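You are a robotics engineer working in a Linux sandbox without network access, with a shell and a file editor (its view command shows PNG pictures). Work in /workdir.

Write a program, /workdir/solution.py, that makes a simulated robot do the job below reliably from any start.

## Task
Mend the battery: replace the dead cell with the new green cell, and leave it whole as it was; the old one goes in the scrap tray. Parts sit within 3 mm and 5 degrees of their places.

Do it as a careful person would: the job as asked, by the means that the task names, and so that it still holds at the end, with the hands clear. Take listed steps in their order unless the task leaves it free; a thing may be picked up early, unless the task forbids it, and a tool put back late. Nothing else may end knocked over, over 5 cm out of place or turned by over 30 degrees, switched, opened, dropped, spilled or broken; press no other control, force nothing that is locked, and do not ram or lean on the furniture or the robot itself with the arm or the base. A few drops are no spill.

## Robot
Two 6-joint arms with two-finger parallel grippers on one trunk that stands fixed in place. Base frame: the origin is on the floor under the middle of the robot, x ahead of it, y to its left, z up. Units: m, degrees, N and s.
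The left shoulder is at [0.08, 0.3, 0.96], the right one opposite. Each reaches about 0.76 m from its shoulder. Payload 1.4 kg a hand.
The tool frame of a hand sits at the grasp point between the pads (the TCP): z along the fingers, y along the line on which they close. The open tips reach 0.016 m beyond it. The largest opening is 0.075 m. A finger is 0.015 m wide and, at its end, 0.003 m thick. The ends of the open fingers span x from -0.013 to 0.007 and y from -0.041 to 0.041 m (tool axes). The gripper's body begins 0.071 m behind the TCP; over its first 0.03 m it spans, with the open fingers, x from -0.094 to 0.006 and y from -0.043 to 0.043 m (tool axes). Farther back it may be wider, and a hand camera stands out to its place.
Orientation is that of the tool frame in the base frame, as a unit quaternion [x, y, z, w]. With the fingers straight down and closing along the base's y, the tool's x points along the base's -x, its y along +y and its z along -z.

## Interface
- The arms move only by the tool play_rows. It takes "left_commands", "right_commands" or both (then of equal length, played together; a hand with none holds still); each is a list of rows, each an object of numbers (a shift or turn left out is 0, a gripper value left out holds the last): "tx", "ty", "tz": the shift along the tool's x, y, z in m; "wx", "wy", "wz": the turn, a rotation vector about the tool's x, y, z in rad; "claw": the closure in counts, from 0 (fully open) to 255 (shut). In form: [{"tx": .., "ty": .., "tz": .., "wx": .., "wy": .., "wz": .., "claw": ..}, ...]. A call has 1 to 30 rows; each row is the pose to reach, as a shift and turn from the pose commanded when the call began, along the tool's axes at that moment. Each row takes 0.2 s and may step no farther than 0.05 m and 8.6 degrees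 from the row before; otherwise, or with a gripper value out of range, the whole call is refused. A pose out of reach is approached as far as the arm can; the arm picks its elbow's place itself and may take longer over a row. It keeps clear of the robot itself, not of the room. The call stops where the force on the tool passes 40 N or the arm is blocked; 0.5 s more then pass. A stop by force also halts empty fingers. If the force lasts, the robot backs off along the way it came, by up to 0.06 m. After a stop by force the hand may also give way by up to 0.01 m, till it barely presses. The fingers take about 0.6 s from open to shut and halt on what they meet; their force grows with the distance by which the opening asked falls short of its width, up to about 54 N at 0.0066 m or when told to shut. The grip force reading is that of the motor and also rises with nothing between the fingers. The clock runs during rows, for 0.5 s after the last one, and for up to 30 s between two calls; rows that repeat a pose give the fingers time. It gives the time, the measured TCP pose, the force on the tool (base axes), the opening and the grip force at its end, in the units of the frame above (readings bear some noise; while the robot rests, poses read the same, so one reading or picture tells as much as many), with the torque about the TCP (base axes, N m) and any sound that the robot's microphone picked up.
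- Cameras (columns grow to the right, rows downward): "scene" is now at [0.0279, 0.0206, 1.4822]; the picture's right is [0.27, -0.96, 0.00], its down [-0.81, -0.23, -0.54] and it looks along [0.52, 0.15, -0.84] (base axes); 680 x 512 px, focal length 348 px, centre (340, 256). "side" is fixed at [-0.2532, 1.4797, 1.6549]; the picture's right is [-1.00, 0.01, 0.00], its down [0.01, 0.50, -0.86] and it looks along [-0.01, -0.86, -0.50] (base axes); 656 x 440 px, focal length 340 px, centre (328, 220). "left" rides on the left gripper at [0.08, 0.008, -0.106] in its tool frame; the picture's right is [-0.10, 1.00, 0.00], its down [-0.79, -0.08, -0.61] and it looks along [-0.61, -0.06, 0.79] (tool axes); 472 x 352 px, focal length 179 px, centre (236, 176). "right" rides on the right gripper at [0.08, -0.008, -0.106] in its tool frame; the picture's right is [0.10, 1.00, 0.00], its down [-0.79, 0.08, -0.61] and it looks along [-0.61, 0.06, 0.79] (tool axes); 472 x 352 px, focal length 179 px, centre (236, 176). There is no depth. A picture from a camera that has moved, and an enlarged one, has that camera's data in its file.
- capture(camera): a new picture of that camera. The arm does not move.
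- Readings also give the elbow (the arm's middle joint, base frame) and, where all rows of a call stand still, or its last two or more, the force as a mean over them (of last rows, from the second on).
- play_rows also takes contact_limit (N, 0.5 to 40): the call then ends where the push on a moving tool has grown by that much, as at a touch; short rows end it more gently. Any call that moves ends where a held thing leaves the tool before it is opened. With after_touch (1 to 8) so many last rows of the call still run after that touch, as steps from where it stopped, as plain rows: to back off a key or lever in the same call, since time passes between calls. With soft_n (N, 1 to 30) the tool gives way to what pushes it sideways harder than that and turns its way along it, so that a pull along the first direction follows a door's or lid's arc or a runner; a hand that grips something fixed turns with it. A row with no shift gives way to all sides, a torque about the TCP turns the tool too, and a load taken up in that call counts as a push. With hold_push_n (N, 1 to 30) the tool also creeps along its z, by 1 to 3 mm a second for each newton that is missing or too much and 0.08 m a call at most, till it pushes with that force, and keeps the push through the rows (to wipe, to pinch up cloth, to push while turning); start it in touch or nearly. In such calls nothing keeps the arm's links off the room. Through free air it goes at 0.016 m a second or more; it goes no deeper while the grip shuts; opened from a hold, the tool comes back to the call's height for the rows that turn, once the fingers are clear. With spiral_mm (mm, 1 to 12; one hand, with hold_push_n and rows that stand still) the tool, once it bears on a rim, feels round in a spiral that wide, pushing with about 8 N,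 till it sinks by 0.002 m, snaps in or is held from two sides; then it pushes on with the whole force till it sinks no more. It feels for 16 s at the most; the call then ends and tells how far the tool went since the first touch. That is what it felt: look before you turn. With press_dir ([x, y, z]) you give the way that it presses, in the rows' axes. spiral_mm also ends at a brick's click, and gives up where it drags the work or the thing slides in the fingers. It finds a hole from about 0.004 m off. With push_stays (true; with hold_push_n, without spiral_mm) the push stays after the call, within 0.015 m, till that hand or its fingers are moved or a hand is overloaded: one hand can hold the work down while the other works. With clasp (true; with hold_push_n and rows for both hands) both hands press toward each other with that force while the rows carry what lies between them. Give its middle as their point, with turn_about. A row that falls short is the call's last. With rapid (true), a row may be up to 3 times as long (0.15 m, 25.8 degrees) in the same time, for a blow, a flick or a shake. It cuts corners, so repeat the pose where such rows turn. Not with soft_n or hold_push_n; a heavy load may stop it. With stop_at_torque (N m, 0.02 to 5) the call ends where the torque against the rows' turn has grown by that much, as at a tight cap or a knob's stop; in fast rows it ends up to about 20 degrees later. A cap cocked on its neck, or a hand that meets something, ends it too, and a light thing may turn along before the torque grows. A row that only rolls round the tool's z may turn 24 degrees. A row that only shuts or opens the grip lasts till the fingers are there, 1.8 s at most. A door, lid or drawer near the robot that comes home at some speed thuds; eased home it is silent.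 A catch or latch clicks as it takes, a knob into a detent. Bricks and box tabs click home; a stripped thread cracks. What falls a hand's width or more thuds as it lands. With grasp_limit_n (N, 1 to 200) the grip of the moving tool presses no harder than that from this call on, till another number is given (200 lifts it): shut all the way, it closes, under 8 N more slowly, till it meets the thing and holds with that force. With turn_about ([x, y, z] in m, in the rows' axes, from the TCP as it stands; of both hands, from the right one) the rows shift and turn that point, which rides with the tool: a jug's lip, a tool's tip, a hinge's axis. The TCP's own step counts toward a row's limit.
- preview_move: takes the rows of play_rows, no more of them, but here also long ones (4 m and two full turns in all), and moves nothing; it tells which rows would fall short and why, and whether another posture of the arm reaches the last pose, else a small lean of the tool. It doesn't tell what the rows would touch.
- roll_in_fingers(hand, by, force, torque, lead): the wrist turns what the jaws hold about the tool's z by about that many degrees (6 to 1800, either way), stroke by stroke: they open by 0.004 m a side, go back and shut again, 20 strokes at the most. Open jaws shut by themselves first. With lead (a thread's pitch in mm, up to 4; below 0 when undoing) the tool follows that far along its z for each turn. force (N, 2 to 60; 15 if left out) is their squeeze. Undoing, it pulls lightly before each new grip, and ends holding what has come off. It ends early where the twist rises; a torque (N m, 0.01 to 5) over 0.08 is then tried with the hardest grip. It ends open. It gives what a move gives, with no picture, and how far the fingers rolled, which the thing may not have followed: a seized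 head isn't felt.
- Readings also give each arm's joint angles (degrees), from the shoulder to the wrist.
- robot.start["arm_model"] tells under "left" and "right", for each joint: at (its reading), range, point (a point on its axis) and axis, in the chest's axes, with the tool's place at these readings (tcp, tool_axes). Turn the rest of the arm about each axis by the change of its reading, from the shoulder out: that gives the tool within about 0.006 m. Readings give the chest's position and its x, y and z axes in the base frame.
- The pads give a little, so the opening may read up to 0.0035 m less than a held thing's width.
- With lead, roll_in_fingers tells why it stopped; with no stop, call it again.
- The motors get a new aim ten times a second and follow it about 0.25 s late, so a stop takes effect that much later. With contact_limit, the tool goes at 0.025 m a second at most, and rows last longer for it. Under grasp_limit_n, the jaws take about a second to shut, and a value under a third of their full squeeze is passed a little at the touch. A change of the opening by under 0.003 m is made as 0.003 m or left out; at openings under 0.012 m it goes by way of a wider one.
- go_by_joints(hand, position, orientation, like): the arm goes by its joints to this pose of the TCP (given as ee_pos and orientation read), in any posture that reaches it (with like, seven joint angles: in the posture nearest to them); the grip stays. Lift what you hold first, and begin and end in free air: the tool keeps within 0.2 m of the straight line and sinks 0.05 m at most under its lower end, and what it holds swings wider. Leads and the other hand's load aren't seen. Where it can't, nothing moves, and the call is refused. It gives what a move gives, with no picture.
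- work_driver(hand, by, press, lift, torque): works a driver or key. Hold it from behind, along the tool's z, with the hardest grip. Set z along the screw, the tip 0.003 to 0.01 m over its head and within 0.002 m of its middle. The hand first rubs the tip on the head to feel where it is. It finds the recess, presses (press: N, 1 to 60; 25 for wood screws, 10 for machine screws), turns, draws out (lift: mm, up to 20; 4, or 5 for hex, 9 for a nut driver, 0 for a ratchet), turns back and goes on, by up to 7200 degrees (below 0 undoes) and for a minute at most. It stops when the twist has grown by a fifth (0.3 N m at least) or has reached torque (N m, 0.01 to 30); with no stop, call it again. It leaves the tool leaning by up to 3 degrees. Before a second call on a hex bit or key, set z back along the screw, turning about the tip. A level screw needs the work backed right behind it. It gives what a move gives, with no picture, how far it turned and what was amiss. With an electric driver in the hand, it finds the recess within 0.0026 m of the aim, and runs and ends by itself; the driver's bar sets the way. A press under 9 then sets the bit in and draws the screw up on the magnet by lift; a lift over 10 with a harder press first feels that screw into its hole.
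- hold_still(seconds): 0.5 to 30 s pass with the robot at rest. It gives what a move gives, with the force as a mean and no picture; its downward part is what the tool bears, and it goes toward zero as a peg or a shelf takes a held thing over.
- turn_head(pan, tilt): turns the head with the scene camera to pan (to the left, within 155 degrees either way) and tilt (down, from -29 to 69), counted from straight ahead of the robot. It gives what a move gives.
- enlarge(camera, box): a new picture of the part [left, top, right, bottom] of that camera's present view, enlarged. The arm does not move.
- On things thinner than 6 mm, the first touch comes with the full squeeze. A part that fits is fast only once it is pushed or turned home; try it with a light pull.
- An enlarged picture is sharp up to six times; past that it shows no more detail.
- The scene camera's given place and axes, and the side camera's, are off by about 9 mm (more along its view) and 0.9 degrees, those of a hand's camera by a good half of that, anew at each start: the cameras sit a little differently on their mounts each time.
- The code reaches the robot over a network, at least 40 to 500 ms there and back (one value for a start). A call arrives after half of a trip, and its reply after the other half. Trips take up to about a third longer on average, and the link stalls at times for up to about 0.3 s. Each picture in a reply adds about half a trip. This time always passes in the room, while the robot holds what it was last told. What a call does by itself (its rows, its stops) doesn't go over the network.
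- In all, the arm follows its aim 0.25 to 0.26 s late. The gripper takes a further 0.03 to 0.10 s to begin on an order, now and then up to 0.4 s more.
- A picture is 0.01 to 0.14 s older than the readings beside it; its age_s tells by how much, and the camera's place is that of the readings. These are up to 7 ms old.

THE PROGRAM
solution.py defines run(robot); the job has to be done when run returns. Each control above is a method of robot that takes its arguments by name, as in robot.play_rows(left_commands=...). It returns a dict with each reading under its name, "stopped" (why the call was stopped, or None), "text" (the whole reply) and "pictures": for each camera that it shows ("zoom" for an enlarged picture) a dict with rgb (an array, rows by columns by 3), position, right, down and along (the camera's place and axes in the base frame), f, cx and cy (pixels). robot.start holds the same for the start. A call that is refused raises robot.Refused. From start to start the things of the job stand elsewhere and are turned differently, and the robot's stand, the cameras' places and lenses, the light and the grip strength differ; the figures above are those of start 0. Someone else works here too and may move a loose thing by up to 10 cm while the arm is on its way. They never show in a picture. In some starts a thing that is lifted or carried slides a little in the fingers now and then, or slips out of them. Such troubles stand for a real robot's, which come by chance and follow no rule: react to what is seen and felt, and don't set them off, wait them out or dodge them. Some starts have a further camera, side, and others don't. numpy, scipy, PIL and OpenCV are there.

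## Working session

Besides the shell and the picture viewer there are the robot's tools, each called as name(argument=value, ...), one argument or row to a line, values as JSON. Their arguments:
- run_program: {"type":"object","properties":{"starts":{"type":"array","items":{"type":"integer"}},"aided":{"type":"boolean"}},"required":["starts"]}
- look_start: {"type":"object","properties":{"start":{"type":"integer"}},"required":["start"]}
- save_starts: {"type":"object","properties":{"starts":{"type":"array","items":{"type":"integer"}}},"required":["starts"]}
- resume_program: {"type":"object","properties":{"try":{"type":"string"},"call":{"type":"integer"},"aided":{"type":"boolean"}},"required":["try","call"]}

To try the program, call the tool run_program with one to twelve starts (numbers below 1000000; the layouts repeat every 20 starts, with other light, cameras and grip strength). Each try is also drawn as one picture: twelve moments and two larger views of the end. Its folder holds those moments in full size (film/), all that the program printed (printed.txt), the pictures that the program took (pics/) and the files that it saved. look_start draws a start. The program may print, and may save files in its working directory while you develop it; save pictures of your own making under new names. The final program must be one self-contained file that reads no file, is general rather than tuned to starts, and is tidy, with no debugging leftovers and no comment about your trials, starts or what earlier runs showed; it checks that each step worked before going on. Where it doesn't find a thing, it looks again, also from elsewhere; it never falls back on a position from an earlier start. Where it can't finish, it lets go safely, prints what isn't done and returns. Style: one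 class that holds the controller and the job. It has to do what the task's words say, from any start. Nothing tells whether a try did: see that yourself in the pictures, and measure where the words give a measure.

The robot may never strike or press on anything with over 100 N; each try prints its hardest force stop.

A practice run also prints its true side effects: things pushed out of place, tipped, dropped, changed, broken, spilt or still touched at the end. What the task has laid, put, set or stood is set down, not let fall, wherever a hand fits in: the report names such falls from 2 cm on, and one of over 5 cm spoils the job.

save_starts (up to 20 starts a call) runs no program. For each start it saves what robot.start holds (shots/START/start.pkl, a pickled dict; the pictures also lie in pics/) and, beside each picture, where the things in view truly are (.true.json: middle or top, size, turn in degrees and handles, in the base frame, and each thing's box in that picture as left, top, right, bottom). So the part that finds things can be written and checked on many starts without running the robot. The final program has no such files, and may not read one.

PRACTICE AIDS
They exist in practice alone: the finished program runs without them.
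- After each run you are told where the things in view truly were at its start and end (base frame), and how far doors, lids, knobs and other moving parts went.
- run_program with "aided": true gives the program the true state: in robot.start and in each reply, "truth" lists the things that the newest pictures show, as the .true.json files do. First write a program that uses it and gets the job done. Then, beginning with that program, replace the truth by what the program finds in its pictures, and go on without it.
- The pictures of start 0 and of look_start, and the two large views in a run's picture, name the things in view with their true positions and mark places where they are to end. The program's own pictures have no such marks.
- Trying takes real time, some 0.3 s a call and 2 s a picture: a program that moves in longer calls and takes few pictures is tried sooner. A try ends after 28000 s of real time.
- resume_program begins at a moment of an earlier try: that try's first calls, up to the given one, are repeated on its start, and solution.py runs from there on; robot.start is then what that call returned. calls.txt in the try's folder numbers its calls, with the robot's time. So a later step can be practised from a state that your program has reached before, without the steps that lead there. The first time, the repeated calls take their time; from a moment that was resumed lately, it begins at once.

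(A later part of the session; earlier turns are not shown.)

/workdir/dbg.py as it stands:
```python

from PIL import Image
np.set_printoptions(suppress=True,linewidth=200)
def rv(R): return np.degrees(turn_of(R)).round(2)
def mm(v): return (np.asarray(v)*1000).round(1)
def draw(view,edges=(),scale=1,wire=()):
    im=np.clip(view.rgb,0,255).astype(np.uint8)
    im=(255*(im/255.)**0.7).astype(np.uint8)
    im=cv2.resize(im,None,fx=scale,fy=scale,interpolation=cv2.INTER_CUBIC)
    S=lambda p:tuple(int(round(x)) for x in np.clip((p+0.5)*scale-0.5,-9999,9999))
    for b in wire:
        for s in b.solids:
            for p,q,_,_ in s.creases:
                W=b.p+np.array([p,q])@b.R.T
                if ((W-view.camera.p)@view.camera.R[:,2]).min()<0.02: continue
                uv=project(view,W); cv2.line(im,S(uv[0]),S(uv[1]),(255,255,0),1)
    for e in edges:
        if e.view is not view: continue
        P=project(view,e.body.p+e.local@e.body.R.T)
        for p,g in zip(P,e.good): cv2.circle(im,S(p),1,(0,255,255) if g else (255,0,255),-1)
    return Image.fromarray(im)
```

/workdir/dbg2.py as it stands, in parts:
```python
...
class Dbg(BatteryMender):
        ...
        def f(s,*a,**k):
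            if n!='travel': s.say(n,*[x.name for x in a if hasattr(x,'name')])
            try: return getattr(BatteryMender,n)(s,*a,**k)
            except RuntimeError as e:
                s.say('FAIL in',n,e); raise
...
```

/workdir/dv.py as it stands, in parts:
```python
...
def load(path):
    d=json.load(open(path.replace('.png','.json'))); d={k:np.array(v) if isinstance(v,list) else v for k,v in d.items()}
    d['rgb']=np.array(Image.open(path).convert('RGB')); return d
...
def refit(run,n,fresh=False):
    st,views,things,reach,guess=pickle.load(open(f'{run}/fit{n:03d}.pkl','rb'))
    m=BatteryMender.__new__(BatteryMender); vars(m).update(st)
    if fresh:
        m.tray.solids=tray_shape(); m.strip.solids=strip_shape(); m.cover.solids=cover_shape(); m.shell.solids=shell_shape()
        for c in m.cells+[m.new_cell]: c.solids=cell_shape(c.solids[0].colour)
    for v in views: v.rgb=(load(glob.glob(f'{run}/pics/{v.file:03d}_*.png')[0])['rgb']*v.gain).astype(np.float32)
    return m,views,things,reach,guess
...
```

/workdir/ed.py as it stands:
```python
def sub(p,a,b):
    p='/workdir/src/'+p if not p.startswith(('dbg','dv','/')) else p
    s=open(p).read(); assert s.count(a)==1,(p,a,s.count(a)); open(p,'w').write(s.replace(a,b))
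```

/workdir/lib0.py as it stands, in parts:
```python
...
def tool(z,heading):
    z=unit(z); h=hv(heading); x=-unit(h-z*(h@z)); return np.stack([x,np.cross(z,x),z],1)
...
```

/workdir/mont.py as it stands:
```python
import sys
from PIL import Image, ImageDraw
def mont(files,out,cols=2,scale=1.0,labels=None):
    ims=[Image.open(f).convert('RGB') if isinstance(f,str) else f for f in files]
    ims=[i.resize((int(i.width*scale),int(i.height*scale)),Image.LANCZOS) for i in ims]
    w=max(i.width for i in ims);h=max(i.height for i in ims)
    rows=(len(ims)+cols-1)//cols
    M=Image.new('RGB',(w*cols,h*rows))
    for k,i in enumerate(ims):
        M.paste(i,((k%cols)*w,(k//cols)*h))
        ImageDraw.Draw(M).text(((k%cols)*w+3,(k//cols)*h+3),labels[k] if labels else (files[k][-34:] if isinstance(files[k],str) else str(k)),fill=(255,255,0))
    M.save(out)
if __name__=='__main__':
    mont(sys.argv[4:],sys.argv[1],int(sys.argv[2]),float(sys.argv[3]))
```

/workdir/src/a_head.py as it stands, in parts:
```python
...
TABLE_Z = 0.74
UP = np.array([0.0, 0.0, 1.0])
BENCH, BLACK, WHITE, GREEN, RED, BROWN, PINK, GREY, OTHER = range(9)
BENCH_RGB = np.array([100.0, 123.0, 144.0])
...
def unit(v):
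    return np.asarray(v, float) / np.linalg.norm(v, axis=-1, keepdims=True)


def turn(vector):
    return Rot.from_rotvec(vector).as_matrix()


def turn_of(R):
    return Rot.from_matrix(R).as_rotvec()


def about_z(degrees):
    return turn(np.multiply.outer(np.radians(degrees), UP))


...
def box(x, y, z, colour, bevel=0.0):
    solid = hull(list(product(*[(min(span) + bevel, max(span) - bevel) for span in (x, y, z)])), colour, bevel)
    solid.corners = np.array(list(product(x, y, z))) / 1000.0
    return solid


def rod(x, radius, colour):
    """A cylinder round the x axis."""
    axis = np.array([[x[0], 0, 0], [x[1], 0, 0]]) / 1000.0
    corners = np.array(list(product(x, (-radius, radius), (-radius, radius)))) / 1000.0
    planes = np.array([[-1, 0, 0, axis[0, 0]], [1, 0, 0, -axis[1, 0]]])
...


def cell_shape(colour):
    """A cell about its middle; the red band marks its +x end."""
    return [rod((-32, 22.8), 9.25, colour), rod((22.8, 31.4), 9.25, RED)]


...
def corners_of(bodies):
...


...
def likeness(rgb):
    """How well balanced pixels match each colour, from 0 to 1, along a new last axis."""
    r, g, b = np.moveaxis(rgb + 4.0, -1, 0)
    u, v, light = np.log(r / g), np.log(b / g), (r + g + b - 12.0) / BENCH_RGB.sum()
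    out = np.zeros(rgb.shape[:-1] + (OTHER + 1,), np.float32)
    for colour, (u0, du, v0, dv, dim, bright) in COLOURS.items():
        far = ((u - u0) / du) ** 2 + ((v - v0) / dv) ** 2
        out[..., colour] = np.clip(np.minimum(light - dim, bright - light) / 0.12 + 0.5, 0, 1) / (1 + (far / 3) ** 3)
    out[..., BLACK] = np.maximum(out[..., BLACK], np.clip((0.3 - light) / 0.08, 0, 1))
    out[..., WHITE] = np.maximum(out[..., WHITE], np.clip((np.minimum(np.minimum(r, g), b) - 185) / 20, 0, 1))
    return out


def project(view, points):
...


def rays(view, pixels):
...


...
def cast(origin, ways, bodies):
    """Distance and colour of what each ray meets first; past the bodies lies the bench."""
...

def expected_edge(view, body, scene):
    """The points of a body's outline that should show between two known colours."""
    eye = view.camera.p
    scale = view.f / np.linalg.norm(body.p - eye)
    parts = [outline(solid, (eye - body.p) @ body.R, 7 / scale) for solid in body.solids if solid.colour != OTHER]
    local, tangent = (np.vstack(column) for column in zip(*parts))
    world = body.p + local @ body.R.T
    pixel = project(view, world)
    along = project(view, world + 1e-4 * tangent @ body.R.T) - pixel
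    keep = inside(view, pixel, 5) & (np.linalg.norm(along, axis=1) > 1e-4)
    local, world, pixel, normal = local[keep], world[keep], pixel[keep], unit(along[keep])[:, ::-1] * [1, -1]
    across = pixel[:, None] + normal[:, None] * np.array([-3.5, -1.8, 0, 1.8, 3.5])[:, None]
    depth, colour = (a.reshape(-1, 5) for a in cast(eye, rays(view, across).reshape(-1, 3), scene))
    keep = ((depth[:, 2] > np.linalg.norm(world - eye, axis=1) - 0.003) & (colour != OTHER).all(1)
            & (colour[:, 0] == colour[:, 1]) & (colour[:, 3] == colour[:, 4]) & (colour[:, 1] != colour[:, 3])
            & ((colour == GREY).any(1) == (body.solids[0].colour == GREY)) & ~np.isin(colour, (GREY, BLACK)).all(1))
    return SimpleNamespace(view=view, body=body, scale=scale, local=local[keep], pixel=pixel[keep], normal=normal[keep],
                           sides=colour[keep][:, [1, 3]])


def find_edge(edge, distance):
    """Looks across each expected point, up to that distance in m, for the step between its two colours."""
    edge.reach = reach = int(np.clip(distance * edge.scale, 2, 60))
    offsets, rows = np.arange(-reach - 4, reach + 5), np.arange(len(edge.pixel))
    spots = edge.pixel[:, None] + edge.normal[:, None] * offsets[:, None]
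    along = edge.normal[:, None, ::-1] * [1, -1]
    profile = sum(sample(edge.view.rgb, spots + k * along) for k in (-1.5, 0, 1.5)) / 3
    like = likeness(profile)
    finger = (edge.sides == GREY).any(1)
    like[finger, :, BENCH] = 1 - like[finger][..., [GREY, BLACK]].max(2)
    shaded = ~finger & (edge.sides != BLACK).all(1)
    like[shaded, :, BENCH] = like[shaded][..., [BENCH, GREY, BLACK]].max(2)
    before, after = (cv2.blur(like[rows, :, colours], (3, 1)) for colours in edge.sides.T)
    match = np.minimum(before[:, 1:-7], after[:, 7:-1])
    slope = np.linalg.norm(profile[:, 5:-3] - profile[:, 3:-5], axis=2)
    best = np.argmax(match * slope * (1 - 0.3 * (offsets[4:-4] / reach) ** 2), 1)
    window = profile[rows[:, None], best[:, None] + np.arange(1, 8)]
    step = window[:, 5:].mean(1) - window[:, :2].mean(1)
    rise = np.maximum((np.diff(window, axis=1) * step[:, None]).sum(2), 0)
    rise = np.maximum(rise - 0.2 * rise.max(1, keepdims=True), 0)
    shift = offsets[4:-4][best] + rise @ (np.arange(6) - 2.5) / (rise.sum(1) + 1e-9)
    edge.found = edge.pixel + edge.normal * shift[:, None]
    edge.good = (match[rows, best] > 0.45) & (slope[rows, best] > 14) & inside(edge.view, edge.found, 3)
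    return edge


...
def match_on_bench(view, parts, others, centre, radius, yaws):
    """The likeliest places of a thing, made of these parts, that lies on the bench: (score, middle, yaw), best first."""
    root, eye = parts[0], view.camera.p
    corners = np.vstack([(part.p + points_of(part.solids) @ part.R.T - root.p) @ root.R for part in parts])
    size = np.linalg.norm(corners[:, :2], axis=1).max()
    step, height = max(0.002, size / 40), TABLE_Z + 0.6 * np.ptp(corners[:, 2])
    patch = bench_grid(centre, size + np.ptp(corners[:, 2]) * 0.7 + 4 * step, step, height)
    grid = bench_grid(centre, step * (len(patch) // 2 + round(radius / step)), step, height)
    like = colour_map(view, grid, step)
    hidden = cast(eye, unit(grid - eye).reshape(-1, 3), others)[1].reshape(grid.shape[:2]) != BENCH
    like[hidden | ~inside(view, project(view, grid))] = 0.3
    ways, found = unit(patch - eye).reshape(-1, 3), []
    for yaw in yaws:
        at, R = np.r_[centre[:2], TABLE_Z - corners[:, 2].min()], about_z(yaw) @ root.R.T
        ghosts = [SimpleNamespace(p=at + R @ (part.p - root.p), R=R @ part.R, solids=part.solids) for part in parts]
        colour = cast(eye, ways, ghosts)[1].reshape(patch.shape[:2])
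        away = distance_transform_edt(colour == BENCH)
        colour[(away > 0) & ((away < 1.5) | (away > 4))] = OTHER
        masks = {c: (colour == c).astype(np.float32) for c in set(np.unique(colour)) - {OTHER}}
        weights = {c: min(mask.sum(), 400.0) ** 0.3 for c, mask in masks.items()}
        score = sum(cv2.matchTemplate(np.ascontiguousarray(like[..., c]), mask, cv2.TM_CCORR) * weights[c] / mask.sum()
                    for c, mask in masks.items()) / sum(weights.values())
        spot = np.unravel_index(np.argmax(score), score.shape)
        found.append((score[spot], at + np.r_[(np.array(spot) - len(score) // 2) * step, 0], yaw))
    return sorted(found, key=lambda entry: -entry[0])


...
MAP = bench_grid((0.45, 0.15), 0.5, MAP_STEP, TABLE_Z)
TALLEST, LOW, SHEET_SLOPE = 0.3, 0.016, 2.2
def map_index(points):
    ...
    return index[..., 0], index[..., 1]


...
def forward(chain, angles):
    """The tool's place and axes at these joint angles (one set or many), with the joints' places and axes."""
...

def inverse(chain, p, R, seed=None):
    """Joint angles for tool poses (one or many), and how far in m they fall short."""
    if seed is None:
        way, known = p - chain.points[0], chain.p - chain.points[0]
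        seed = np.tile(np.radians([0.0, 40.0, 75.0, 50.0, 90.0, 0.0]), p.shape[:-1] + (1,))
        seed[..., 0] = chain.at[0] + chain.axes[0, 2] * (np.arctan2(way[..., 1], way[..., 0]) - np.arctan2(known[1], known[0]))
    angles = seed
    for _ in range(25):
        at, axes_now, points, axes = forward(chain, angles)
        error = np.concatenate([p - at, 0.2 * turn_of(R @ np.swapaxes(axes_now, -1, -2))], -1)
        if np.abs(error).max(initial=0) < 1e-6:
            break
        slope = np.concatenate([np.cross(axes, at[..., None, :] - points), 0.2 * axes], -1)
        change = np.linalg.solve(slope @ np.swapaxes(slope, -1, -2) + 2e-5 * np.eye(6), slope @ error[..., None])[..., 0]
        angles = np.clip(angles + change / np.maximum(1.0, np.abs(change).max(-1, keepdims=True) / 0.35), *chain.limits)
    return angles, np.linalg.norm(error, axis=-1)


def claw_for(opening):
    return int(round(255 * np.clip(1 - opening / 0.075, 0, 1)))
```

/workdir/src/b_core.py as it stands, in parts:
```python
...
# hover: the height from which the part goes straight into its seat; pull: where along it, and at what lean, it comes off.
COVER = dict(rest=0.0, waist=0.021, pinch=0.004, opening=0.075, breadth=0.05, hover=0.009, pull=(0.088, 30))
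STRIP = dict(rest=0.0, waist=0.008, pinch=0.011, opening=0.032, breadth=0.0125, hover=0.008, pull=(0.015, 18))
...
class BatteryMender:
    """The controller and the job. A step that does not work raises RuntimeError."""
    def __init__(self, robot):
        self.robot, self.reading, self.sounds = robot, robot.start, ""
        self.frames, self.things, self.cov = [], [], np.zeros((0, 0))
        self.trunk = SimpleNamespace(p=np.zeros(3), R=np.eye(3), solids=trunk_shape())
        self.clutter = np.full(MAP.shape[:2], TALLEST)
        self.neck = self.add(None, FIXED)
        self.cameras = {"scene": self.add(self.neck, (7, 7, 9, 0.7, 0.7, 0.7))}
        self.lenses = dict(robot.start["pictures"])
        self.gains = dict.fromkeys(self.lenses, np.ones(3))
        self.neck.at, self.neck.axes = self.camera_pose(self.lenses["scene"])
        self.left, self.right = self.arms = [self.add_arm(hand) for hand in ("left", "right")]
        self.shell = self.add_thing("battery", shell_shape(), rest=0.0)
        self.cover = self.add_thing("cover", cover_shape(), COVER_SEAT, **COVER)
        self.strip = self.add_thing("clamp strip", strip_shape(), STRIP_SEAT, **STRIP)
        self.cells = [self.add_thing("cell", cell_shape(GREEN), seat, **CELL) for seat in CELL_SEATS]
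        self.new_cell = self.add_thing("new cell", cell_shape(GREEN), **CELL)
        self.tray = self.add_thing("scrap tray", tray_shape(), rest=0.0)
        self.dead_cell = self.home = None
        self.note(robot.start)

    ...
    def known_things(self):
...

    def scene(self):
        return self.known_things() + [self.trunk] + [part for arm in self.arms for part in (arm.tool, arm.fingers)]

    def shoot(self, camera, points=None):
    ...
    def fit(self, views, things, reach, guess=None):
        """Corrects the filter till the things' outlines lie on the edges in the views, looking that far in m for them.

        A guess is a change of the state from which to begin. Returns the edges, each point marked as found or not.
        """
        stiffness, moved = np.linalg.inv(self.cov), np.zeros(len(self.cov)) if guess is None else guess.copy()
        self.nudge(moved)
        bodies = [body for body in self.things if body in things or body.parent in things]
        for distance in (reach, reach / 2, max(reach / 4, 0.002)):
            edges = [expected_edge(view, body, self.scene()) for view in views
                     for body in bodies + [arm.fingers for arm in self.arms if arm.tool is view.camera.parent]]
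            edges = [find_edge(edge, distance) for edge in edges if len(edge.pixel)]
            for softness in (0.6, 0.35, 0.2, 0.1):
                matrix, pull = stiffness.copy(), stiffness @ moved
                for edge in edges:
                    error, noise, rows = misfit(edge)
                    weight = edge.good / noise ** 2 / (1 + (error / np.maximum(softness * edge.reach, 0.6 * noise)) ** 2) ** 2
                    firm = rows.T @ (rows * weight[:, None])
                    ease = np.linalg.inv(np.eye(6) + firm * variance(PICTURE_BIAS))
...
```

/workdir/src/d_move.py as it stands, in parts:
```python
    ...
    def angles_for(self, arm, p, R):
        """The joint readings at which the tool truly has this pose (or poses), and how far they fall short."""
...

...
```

View /workdir/v/a.png

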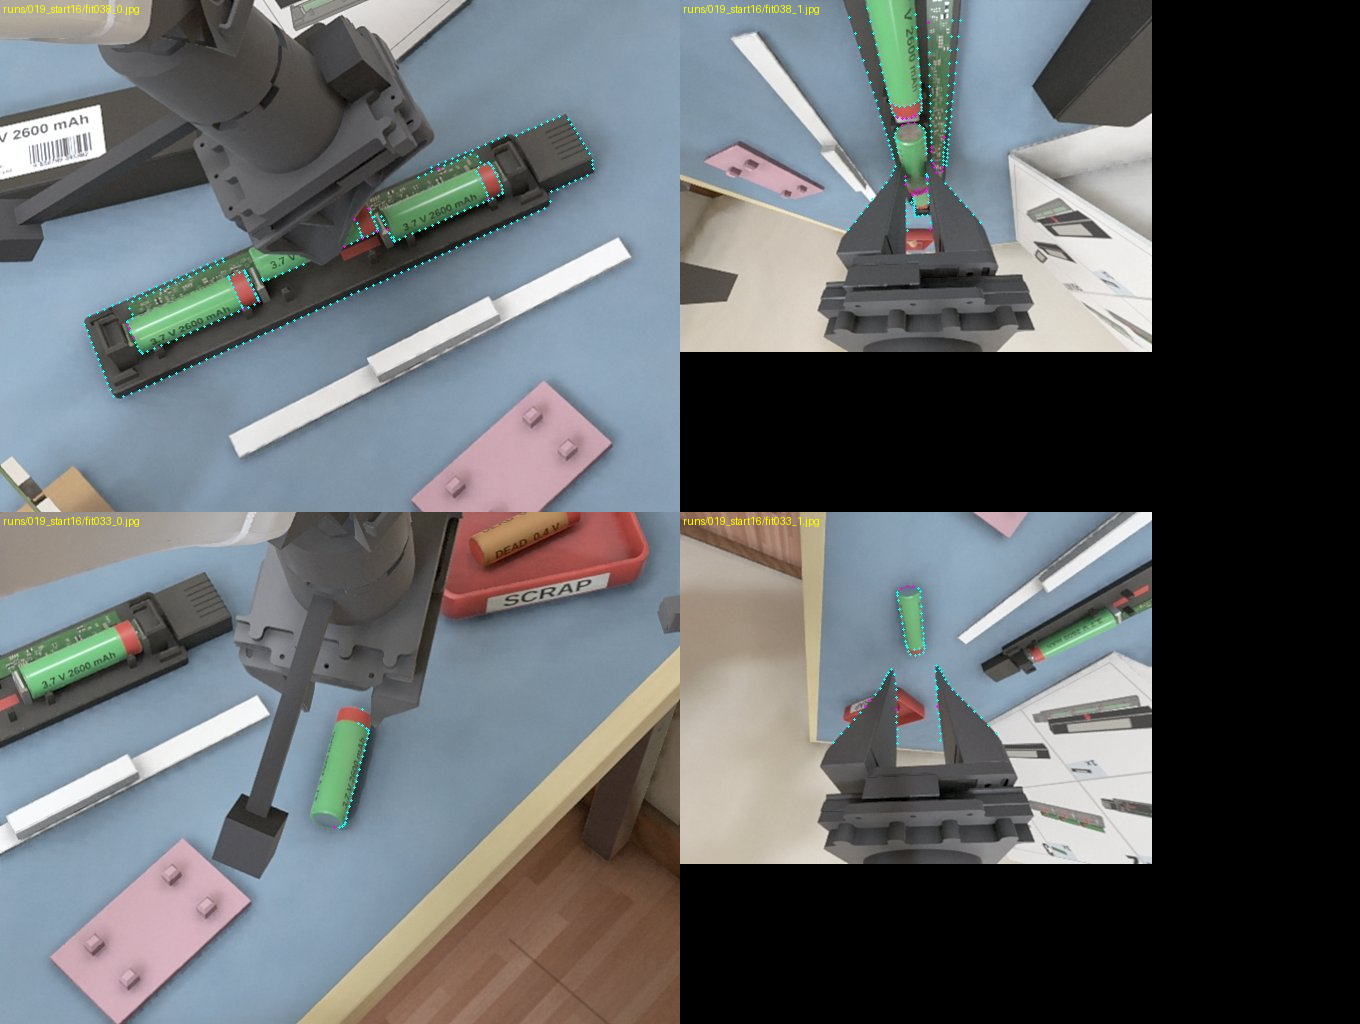

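```bash
cd /workdir && python3 - <<'E'
from dv import *
ims=[];labs=[]
for run,n,name in (('runs/019_start7',45,'dead'),('runs/019_start7',38,'dead'),('runs/019_start7',34,'dead'),('runs/019_start16',33,'new'),('runs/019_start16',13,'new'),('runs/019_start16',9,'new'),('runs/019_start7',9,'new'),('runs/019_start16',60,'dead')):
    m,views,things,reach,guess=refit(run,n); c=m.dead_cell if name=='dead' else m.new_cell
    v=views[0]; P=project(v,corners_of([c])); mid=P.mean(0); h=110
    im=draw(v).crop((mid[0]-h,mid[1]-h,mid[0]+h,mid[1]+h)).resize((380,380),Image.BICUBIC); ims.append(im); labs.append(f'{run[-7:]} {n}')
mont(ims,'v/a.png',4,1,labs)
E
```

```text
Traceback (most recent call last):
  File "<stdin>", line 4, in <module>
  File "/workdir/dv.py", line 28, in refit
    for v in views: v.rgb=(load(glob.glob(f'{run}/pics/{v.file:03d}_*.png')[0])['rgb']*v.gain).astype(np.float32)
                                ~~~~~~~~~~~~~~~~~~~~~~~~~~~~~~~~~~~~~~~~~~~^^^
IndexError: list index out of range
```

View /workdir/v/a.png

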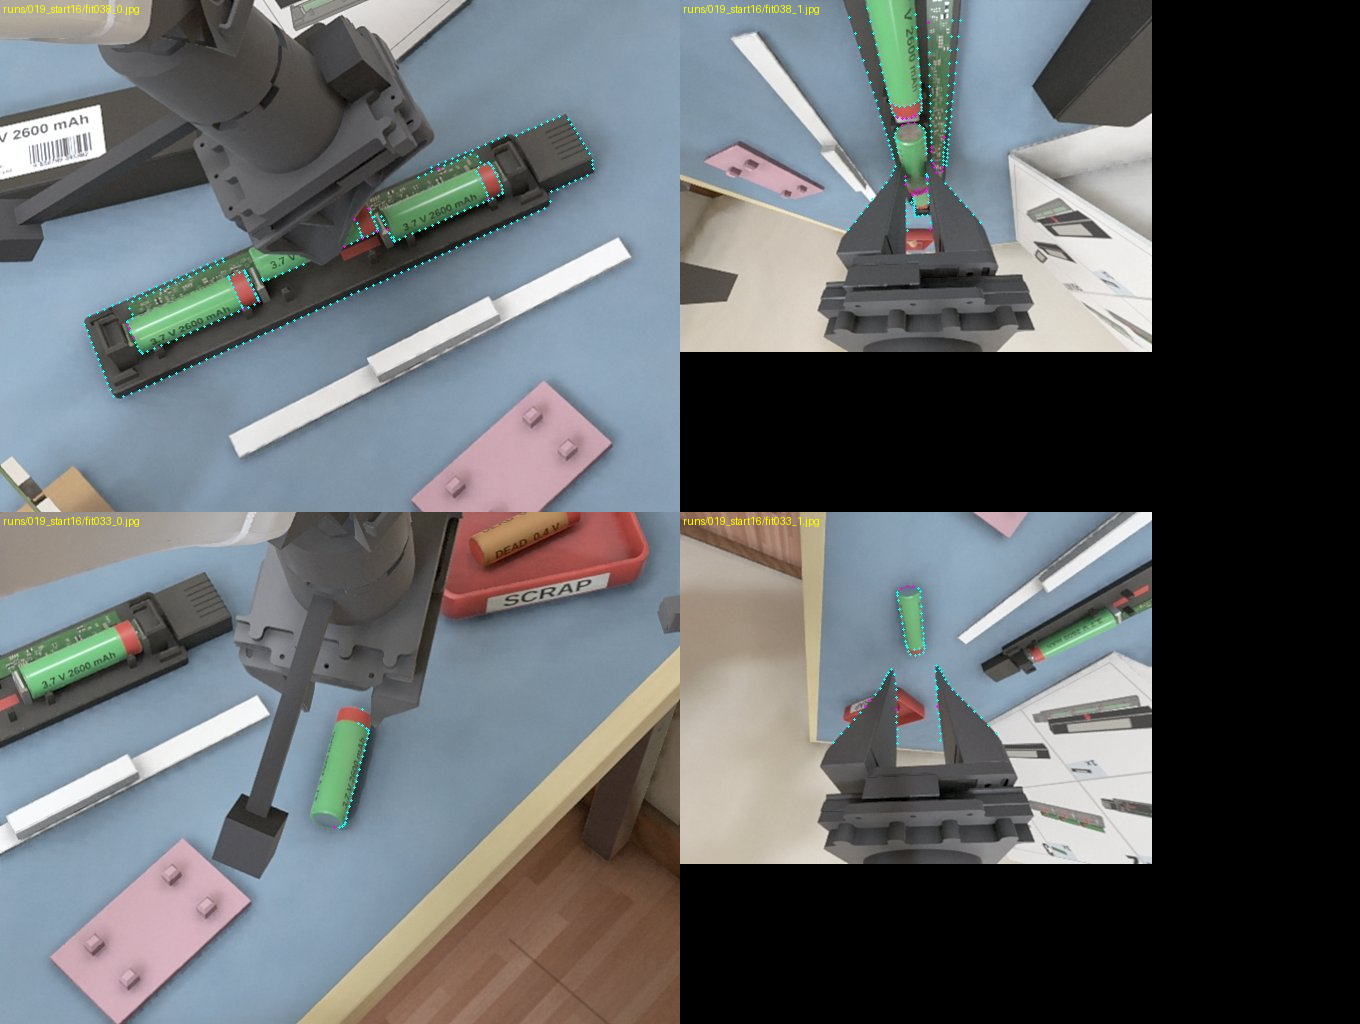

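```bash
cd /workdir && ls runs/019_start7/pics | grep png | head -30 | tr '\n' ' '; ls runs/019_start7/pics | wc -l; head -20 runs/019_start7/calls.txt; du -sh runs; df -h . | tail -1
```

```text
000_left.png 000_right.png 000_scene.png 000_side.png 008_zoom.png 009_zoom.png 010_zoom.png 015_left.png 016_zoom.png 017_left.png 021_zoom.png 022_zoom.png 023_zoom.png 024_zoom.png 025_zoom.png 026_zoom.png 027_zoom.png 028_left.png 029_zoom.png 033_zoom.png 034_left.png 038_zoom.png 039_left.png 044_zoom.png 045_left.png 054_zoom.png 055_left.png 061_right.png 062_zoom.png 063_right.png 196
1 0.8 s play_rows
2 3.5 s play_rows
3 4.3 s play_rows
4 5.2 s play_rows
5 7.1 s play_rows
6 7.9 s play_rows
7 8.1 s enlarge
8 8.6 s enlarge
9 8.9 s enlarge
10 9.9 s play_rows
11 13.4 s play_rows
12 15.1 s play_rows
13 15.2 s capture
14 15.6 s enlarge
15 15.8 s capture
16 17.7 s play_rows
17 21.1 s play_rows
18 21.3 s enlarge
19 21.6 s enlarge
20 21.9 s enlarge
1.1G	runs
/dev/vda        252G  2.8G   79G   4% /
```

```bash
cd /workdir && python3 - <<'E'
s=open('dv.py').read()
s=s.replace("""    for v in views: v.rgb=(load(glob.glob(f'{run}/pics/{v.file:03d}_*.png')[0])['rgb']*v.gain).astype(np.float32)
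""","""    calls=[int(l.split()[0]) for l in open(run+'/calls.txt') if l.split()[-1] in('capture','enlarge')]
    pngs=[f for f in sorted(glob.glob(run+'/pics/*.png'),key=lambda f:int(f.split('/')[-1].split('_')[0])) if '/000_' not in f]
    for v in views: v.rgb=(load(pngs[calls.index(v.file-1)])['rgb']*v.gain).astype(np.float32)
""")
open('dv.py','w').write(s)
E
python3 - <<'E'
import os; os.chdir('/workdir')
import sys; sys.path.insert(0,'.')
from dv import *
ims=[];labs=[]
for run,n,name in (('runs/019_start7',45,'dead'),('runs/019_start7',38,'dead'),('runs/019_start7',34,'dead'),('runs/019_start16',33,'new'),('runs/019_start16',13,'new'),('runs/019_start16',9,'new'),('runs/019_start7',9,'new'),('runs/019_start16',60,'dead')):
    m,views,things,reach,guess=refit(run,n); c=m.dead_cell if name=='dead' else m.new_cell
    v=views[0]; P=project(v,corners_of([c])); mid=P.mean(0); h=110
    im=draw(v).crop((mid[0]-h,mid[1]-h,mid[0]+h,mid[1]+h)).resize((380,380),Image.BICUBIC); ims.append(im); labs.append(f'{run[-7:]} {n}')
mont(ims,'v/a.png',4,1,labs)
E
```

```text
(no output)
```

View /workdir/v/a.png

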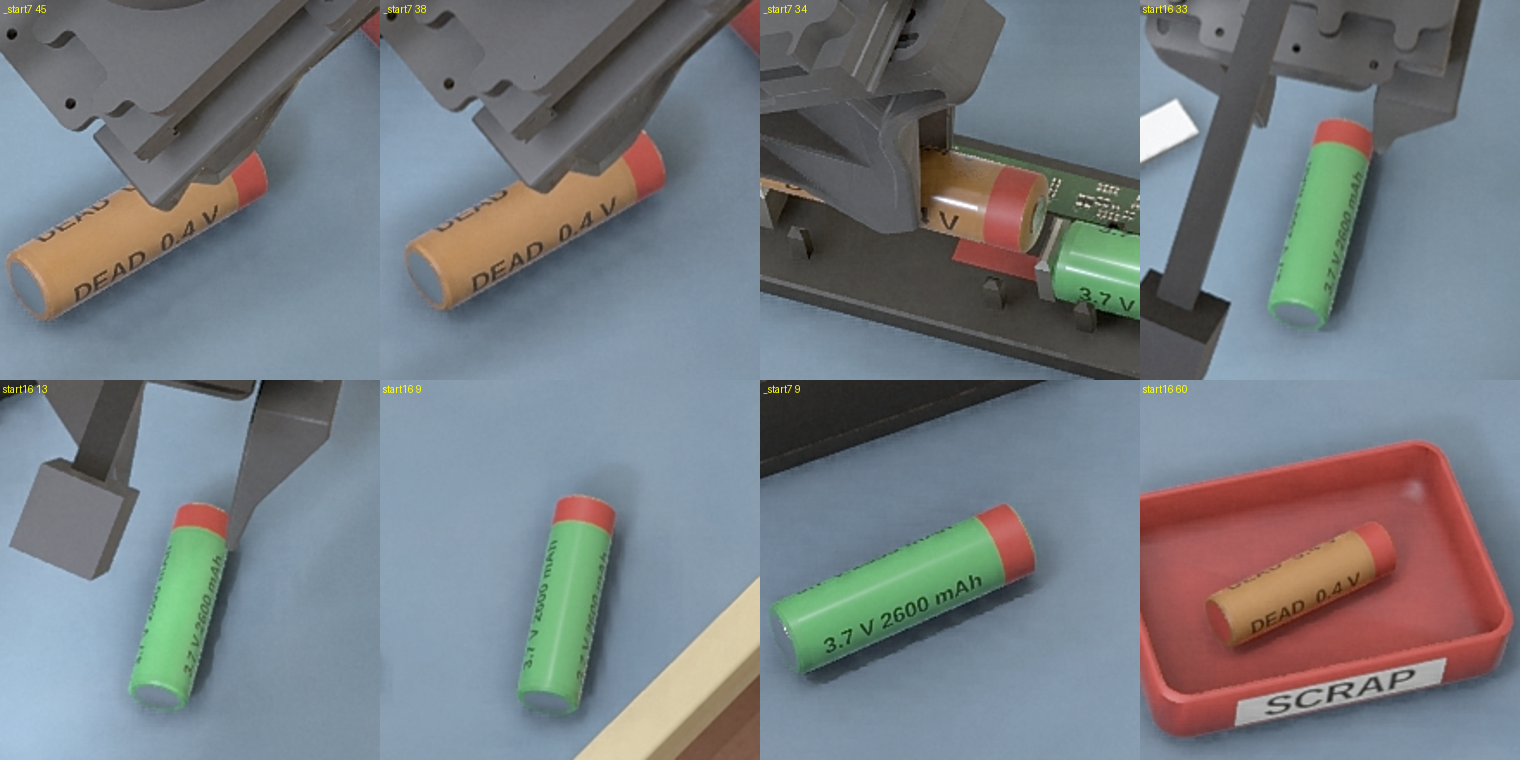

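```bash
cd /workdir && grep "^\[\(22[4-9]\|23[0-9]\|24[0-5]\) " runs/019_start7/log.txt | cut -c1-190; python3 -c "
from mont import mont
r='runs/019_start7/'
mont([r+'fit056_0.jpg',r+'fit056_1.jpg',r+'fit061_0.jpg',r+'film/11_328s.png'],'v/a.png',2,1.0)"
```

```text
[224 302.4]   fit55 r4 dead cell:0.73(42/52,12/20)
[224 302.4]      in hand dead cell [-0.1  0.  -1. ] [ 0.03 -3.95  0.01]
[225 303.9]        play right 1 [] p [473.4 -11.1 800.9] F [-0.2, 0.3, -0.8] w 0.0168
[226 307.0]        play right 12 [] p [ 565.3 -115.1  767.4] F [1.9, 1.2, -1.7] w 0.0168
[228 307.0]   fit56 r4 dead cell:0.10(1/18,0/8) scrap tray:0.37(27/73,15/34)
[228 307.0]   fit57 r12 dead cell:0.10(1/18,0/8) scrap tray:0.36(27/73,15/35)
[228 307.0] RECOVER
[229 308.8]        play right 2 [] p [ 567.8 -113.7  769.3] F [2.8, 0.9, -0.9] w 0.0168
[229 308.8] find scrap tray
[231 308.8]   fit58 r12 scrap tray:0.00(14/82,14/44)
[232 308.8]   fit59 r12 scrap tray:0.48(26/55,11/35)
[233 308.8]   fit60 r12 scrap tray:0.09(9/86,1/32)
[234 308.8]   fit61 r12 scrap tray:0.70(26/35,15/15)
[234 308.8] plan dead cell right lean 24  -> [494.  -30.  749.2] -15 tilt 0 True 5.7s
[234 308.8] set_down dead cell
[235 317.5]        play right 3 [] p [ 551.4 -123.   779.1] F [2.7, -0.4, 19.7] w 0.0168
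[236 317.5]    !! stopped in row 5 (right hand): the arm was blocked (hand on something outside); the commanded pose is now the measured one None
[236 319.8]        play right 5 [] p [460.1 -41.6 807.5] F [-4.1, -3.3, 2.2] w 0.0168
[236 319.8] FAIL in travel the right arm was stopped: stopped in row 5 (right hand): the arm was blocked (hand on something outside); the commanded pose is now the measured one
[236 319.8] FAIL in set_down the right arm was stopped: stopped in row 5 (right hand): the arm was blocked (hand on something outside); the commanded pose is now the measured one
[236 319.8] RECOVER
[237 319.8]    !! stopped in row 2 (right hand): the arm was blocked (hand on something outside); the commanded pose is now the measured one None
[237 321.4]        play right 2 [] p [444.9 -51.5 803.3] F [-2.4, -1.6, 0.0] w 0.0168
[237 321.4] RECOVER
[238 322.5]        play right 2 [] p [447.8 -49.2 802.7] F [-2.7, -0.8, 0.1] w 0.0168
[238 322.5]    state [('battery', [431.2, 216.8, 739.9], -94.4), ('cover', [559.2, 145.5, 740.0], -74.8), ('clamp strip', [365.6, 336.4, 740.0], -90.3), ('dead cell', [451.4, -51.4, 792.2], 
[238 322.5] plan dead cell right lean 24  -> [ 603.  -103.9  759.7] -29 tilt 12 True 0.8s
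[239 322.5]    !! None thud
[239 324.1]        play right 1 [] p [450.2 -47.1 817.1] F [0.1, -0.3, -1.2] w 0.0168
[240 326.2]        play right 7 [] p [594.4 -99.9 823.8] F [0.2, 0.4, 0.4] w 0.0168
[241 327.1]        play right 1 [] p [597.6 -99.8 807.2] F [1.2, 0.1, -0.2] w 0.0168
[243 327.1]   fit62 r4 dead cell:0.00(0/37,0/14) scrap tray:0.00(0/103,0/34)
[243 327.1]   fit63 r12 dead cell:0.00(0/37,0/14) scrap tray:0.00(0/103,0/31)
[243 327.1] == step done False
[243 327.1]    state [('battery', [431.2, 216.8, 739.9], -94.4), ('cover', [559.2, 145.5, 740.0], -74.8), ('clamp strip', [365.6, 336.4, 740.0], -90.3), ('new cell', [495.6, 109.5, 748.3], -
```

View /workdir/v/a.png

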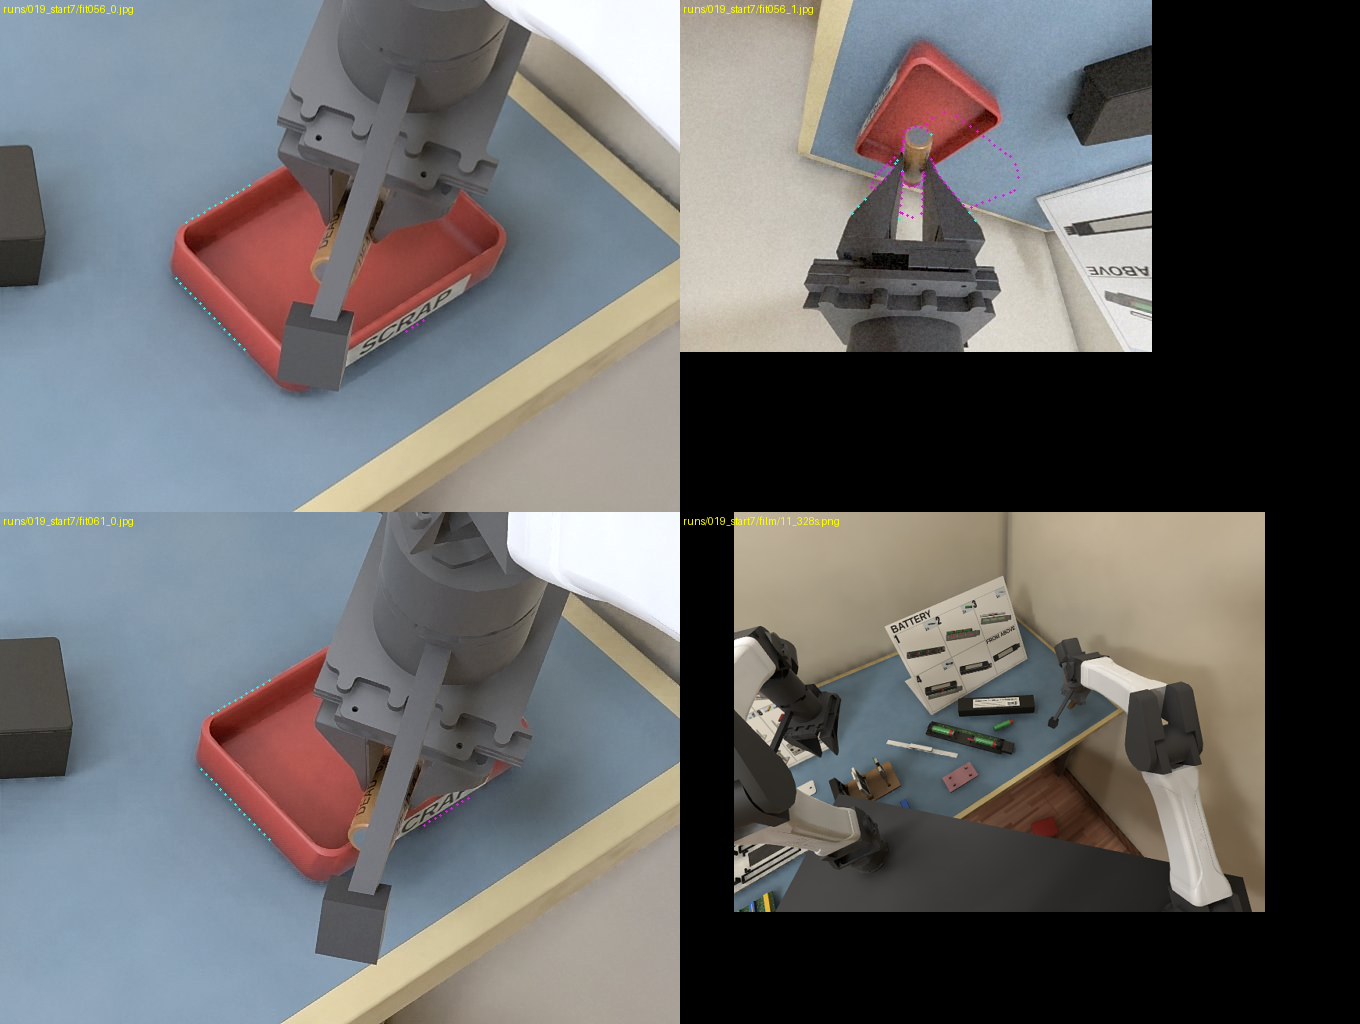

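```bash
cd /workdir && python3 - <<'E'
from dv import *
for n in (55,56,58):
    m,views,things,reach,guess=refit('runs/019_start7',n); a=m.right
    print(n,'raw',mm(a.p),'est',mm(a.tool.p),'q',np.degrees(a.joints.angles).round(1),'err',np.degrees(a.joints.errors).round(1),'tool',mm(a.tool.at),rv(a.tool.axes),'base',mm(a.base.at), 'euler',Rot.from_matrix(a.tool.R@np.diag([-1,1,-1])).as_euler('ZXY',degrees=True).round(1))
    print('  cell',mm(m.dead_cell.p),Rot.from_matrix(m.dead_cell.R).as_euler('ZYX',degrees=True).round(1))
m,views,things,reach,guess=refit('runs/019_start7',55); m.fit(views,things,reach); a=m.right; c=m.dead_cell
print('after', np.degrees(a.joints.errors).round(1),'tool',mm(a.tool.at),rv(a.tool.axes))
R=about_z(-14); p=np.array([0.6034,-0.1035,0.7932]); axes=R@c.axes.T; q,short=m.angles_for(a,p-axes@c.at,axes); print(np.degrees(q).round(1),short,mm(p-axes@c.at),mm(forward(a.chain,q)[0]))
print(np.degrees(a.chain.limits))
E
sed -n 220,240p runs/019_start7/calls.txt
```

```text
55 raw [470.  -22.5 775.1] est [474.5 -10.3 779.3] q [ 38.1  64.1  53.   63.4 116.3  81. ] err [ 0.4 -0.3  0.1 -3.5 -0.2  1. ] tool [-0.2  0.3 -0.2] [-0.13 -0.07 -0.04] base [-5.9 -1.4  1.9] euler [-44.1  -0.3 -26.4]
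  cell [478.3 -14.1 768.4] [-44.2   1.6  -0.3]
56 raw [ 558.1 -124.2  763.2] est [ 565.3 -115.1  767.4] q [ 21.2  81.   21.4  70.  103.8  32.9] err [ 0.4 -0.3  0.  -3.5 -0.1  0.9] tool [-0.  0. -0.] [-0.03 -0.02 -0.01] base [-6.1 -1.5  1.9] euler [-14.3  -4.7 -17.1]
  cell [ 569.5 -117.   757. ] [-14.9   7.   -4.7]
58 raw [ 560.6 -122.8  765. ] est [ 567.8 -113.7  769.3] q [ 21.2  81.   20.9  69.8 103.8  32.9] err [ 0.4 -0.3  0.  -3.5 -0.1  0.9] tool [-0.  0. -0.] [-0.03 -0.02 -0.01] base [-6.1 -1.5  1.9] euler [-14.3  -4.3 -17.6]
  cell [ 572.1 -115.6  759. ] [-14.7   6.4  -4.3]
after [ 0.4 -0.3  0.  -3.5 -0.1  0.9] tool [-0.1  0.  -0.1] [-0.15 -0.1  -0.06]
[ 21.3  81.6  20.   69.6 104.   32.4] 0.05141520705878916 [ 597.8 -102.1  803. ] [ 563.1 -122.3  764.4]
[[-148.  -88.   20.  -88.    2. -118.]
 [ 173.  118.  175.   88.  178.  118.]]
220 300.1 s play_rows
221 302.4 s play_rows
222 302.6 s enlarge
223 302.8 s capture
224 303.9 s play_rows
225 307.0 s play_rows
226 307.1 s enlarge
227 307.4 s capture
228 308.8 s play_rows
229 308.9 s enlarge
230 309.3 s enlarge
231 309.6 s enlarge
232 309.9 s enlarge
233 310.2 s enlarge
234 317.5 s play_rows
235 319.8 s play_rows
236 321.4 s play_rows
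237 322.5 s play_rows
238 324.1 s play_rows
239 326.2 s play_rows
240 327.1 s play_rows
```

```bash
cd /workdir && cp -r src src_v1 && cat ed.py && python3 - <<'E'
from ed import sub
A='a_head.py'
sub(A,"BENCH, BLACK, WHITE, GREEN, RED, BROWN, PINK, GREY, OTHER = range(9)",
"""# ANY stands for a mirror or an unknown background: whatever differs from its neighbour. OTHER only hides things.
BENCH, BLACK, WHITE, GREEN, RED, BROWN, PINK, GREY, ANY, OTHER = range(10)""")
sub(A,'''    """A cell about its middle; the red band marks its +x end."""
    return [rod((-32, 22.8), 9.25, colour), rod((22.8, 31.4), 9.25, RED)]''',
'''    """A cell about its middle; the red band marks its +x end, and the other end is bare metal."""
    return [rod((-32, 22.8), 9.25, colour), rod((22.8, 31.4), 9.25, RED), rod((31.4, 31.5), 9.2, colour),
            rod((-32.2, -32), 7.3, ANY)]''')
sub(A,'''    out[..., WHITE] = np.maximum(''','''    out[..., GREY] = np.maximum(out[..., GREY], out[..., BLACK])
    out[..., WHITE] = np.maximum(''')
sub(A,'''def expected_edge(view, body, scene):
    """The points of a body's outline that should show between two known colours."""
    eye = view.camera.p
''','''def expected_edge(view, body, scene, bench):
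    """The points of a body's outline that should show between two colours; bench marks the bench on the map."""
    eye, finger = view.camera.p, body.solids[0].colour == GREY
''')
sub(A,'''    depth, colour = (a.reshape(-1, 5) for a in cast(eye, rays(view, across).reshape(-1, 3), scene))
''','''    ways = rays(view, across)
    depth, colour = (a.reshape(-1, 5) for a in cast(eye, ways.reshape(-1, 3), scene))
    ground = eye + ways[:, 2] * (TABLE_Z - eye[2]) / np.minimum(ways[:, 2, 2:], -1e-3)
    colour[(colour == BENCH) & (finger | ~bench[map_index(ground)])[:, None]] = ANY
''')
sub(A,"& ((colour == GREY).any(1) == (body.solids[0].colour == GREY)) &","& ((colour == GREY).any(1) == finger) &")
sub(A,'''    finger = (edge.sides == GREY).any(1)
    like[finger, :, BENCH] = 1 - like[finger][..., [GREY, BLACK]].max(2)
    shaded = ~finger & (edge.sides != BLACK).all(1)
    like[shaded, :, BENCH] = like[shaded][..., [BENCH, GREY, BLACK]].max(2)
''','''    shaded = (edge.sides != BLACK).all(1)
    like[shaded, :, BENCH] = like[shaded][..., [BENCH, GREY]].max(2)
    like[..., ANY] = 1 - like[rows, :, edge.sides.min(1)]
''')
sub(A,"set(np.unique(colour)) - {OTHER}}","set(np.unique(colour)) - {ANY, OTHER}}")
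sub(A,'''def inverse(chain, p, R, seed=None):
    """Joint angles for tool poses (one or many), and how far in m they fall short."""''',
'''def inverse(chain, p, R, seed=None):
    """Joint angles for tool poses (one or many), and how far in m they fall short. The place counts before the turn."""''')
sub(A,'''0.2 * turn_of(R @ np.swapaxes(axes_now, -1, -2))], -1)''','''0.1 * turn_of(R @ np.swapaxes(axes_now, -1, -2))], -1)''')
sub(A,'''        slope = np.concatenate([np.cross(axes, at[..., None, :] - points), 0.2 * axes], -1)
        change = np.linalg.solve(slope @ np.swapaxes(slope, -1, -2) + 2e-5 * np.eye(6), slope @ error[..., None])[..., 0]
''','''        slope = np.concatenate([np.cross(axes, at[..., None, :] - points), 0.1 * axes], -1)
        for _ in range(2):
            change = np.linalg.solve(slope @ np.swapaxes(slope, -1, -2) + 2e-5 * np.eye(6), slope @ error[..., None])[..., 0]
            slope[angles == np.where(change > 0, chain.limits[1], chain.limits[0])] = 0
''')
sub(A,'''def claw_for(''','''def limbs_of(chain, angles):
    """Rough bodies for the upper arm, the forearm and the wrist."""
    _, _, points, axes = forward(chain, angles)
    return [SimpleNamespace(p=a, R=np.c_[unit(b - a), axes[1], np.cross(unit(b - a), axes[1])],
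                            solids=[box((-45, 1000 * np.linalg.norm(b - a) + 45), (-42, 42), depth, OTHER)])
            for a, b, depth in zip(points[1:], points[2:], ((-45, 45), (-35, 90), (-45, 45)))]


def claw_for(''')
B='b_core.py'
sub(B,"pull=(0.088, 30))","pull=(0.06, 30))")
sub(B,'''        self.clutter = np.full(MAP.shape[:2], TALLEST)
''','''        self.clutter, self.bench = np.full(MAP.shape[:2], TALLEST), np.ones(MAP.shape[:2], bool)
''')
sub(B,'''        return self.known_things() + [self.trunk] + [part for arm in self.arms for part in (arm.tool, arm.fingers)]''',
'''        return self.known_things() + [self.trunk] + [part for arm in self.arms for part in
                                                     [arm.tool, arm.fingers] + limbs_of(arm.chain, arm.joints.angles)]''')
sub(B,'''            edges = [expected_edge(view, body, self.scene()) for view in views
''','''            scene = self.scene()
            edges = [expected_edge(view, body, scene, self.bench) for view in views
''')
E
python3 - <<'E'
import os,sys; os.chdir('/workdir'); sys.path.insert(0,'.')
from dv import *
m,views,things,reach,guess=refit('runs/019_start7',55); a=m.right; c=m.dead_cell
print(mm(forward(a.chain,a.joints.angles)[2]), forward(a.chain,a.joints.angles)[3].round(2))
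R=about_z(-14); p=np.array([0.6034,-0.1035,0.7932]); axes=R@c.axes.T; q,short=m.angles_for(a,p-axes@c.at,axes); print(np.degrees(q).round(1),short,mm(p-axes@c.at),mm(forward(a.chain,q+a.joints.errors)[0]+a.base.p))
ims=[]
for run,n in (('runs/019_start7',1),('runs/019_start7',36),('runs/019_start7',58),('runs/019_start16',38)):
    m,views,things,reach,guess=refit(run,n); v=views[0]
    ims.append(draw(v,wire=[l for a in m.arms for l in limbs_of(a.chain,a.joints.angles)+[a.tool]]))
v.rgb=None
S=pickle.load(open('shots/3/start.pkl','rb')); 
class Rb: start=S
m=BatteryMender(Rb); P=S['pictures']['scene']; v=SimpleNamespace(rgb=P['rgb'],camera=m.cameras['scene'],f=P['f'],centre=np.array([P['cx'],P['cy']]))
ims[0]=draw(v,wire=[l for a in m.arms for l in limbs_of(a.chain,a.joints.angles)+[a.tool]])
mont(ims,'v/a.png',2,1)
E
```

```text
def sub(p,a,b):
    p='/workdir/src/'+p if not p.startswith(('dbg','dv','/')) else p
    s=open(p).read(); assert s.count(a)==1,(p,a,s.count(a)); open(p,'w').write(s.replace(a,b))
[[  59.9 -299.9  919. ]
 [  75.7 -287.6  959.9]
 [ 262.4 -141.1 1075.4]
 [ 455.6   10.3 1017.4]
 [ 486.2   34.3  943. ]
 [ 464.6   -2.6  911.8]] [[ 0.    0.    1.  ]
 [-0.62  0.79  0.  ]
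 [-0.62  0.79  0.  ]
 [-0.62  0.79  0.  ]
 [-0.79 -0.62  0.01]
 [ 0.27 -0.35 -0.9 ]]
[ 22.   69.4  38.3  52.9 106.4  32.2] 3.3750815090917586e-07 [ 597.9 -102.1  804. ] [ 597.8 -102.4  803.6]
```

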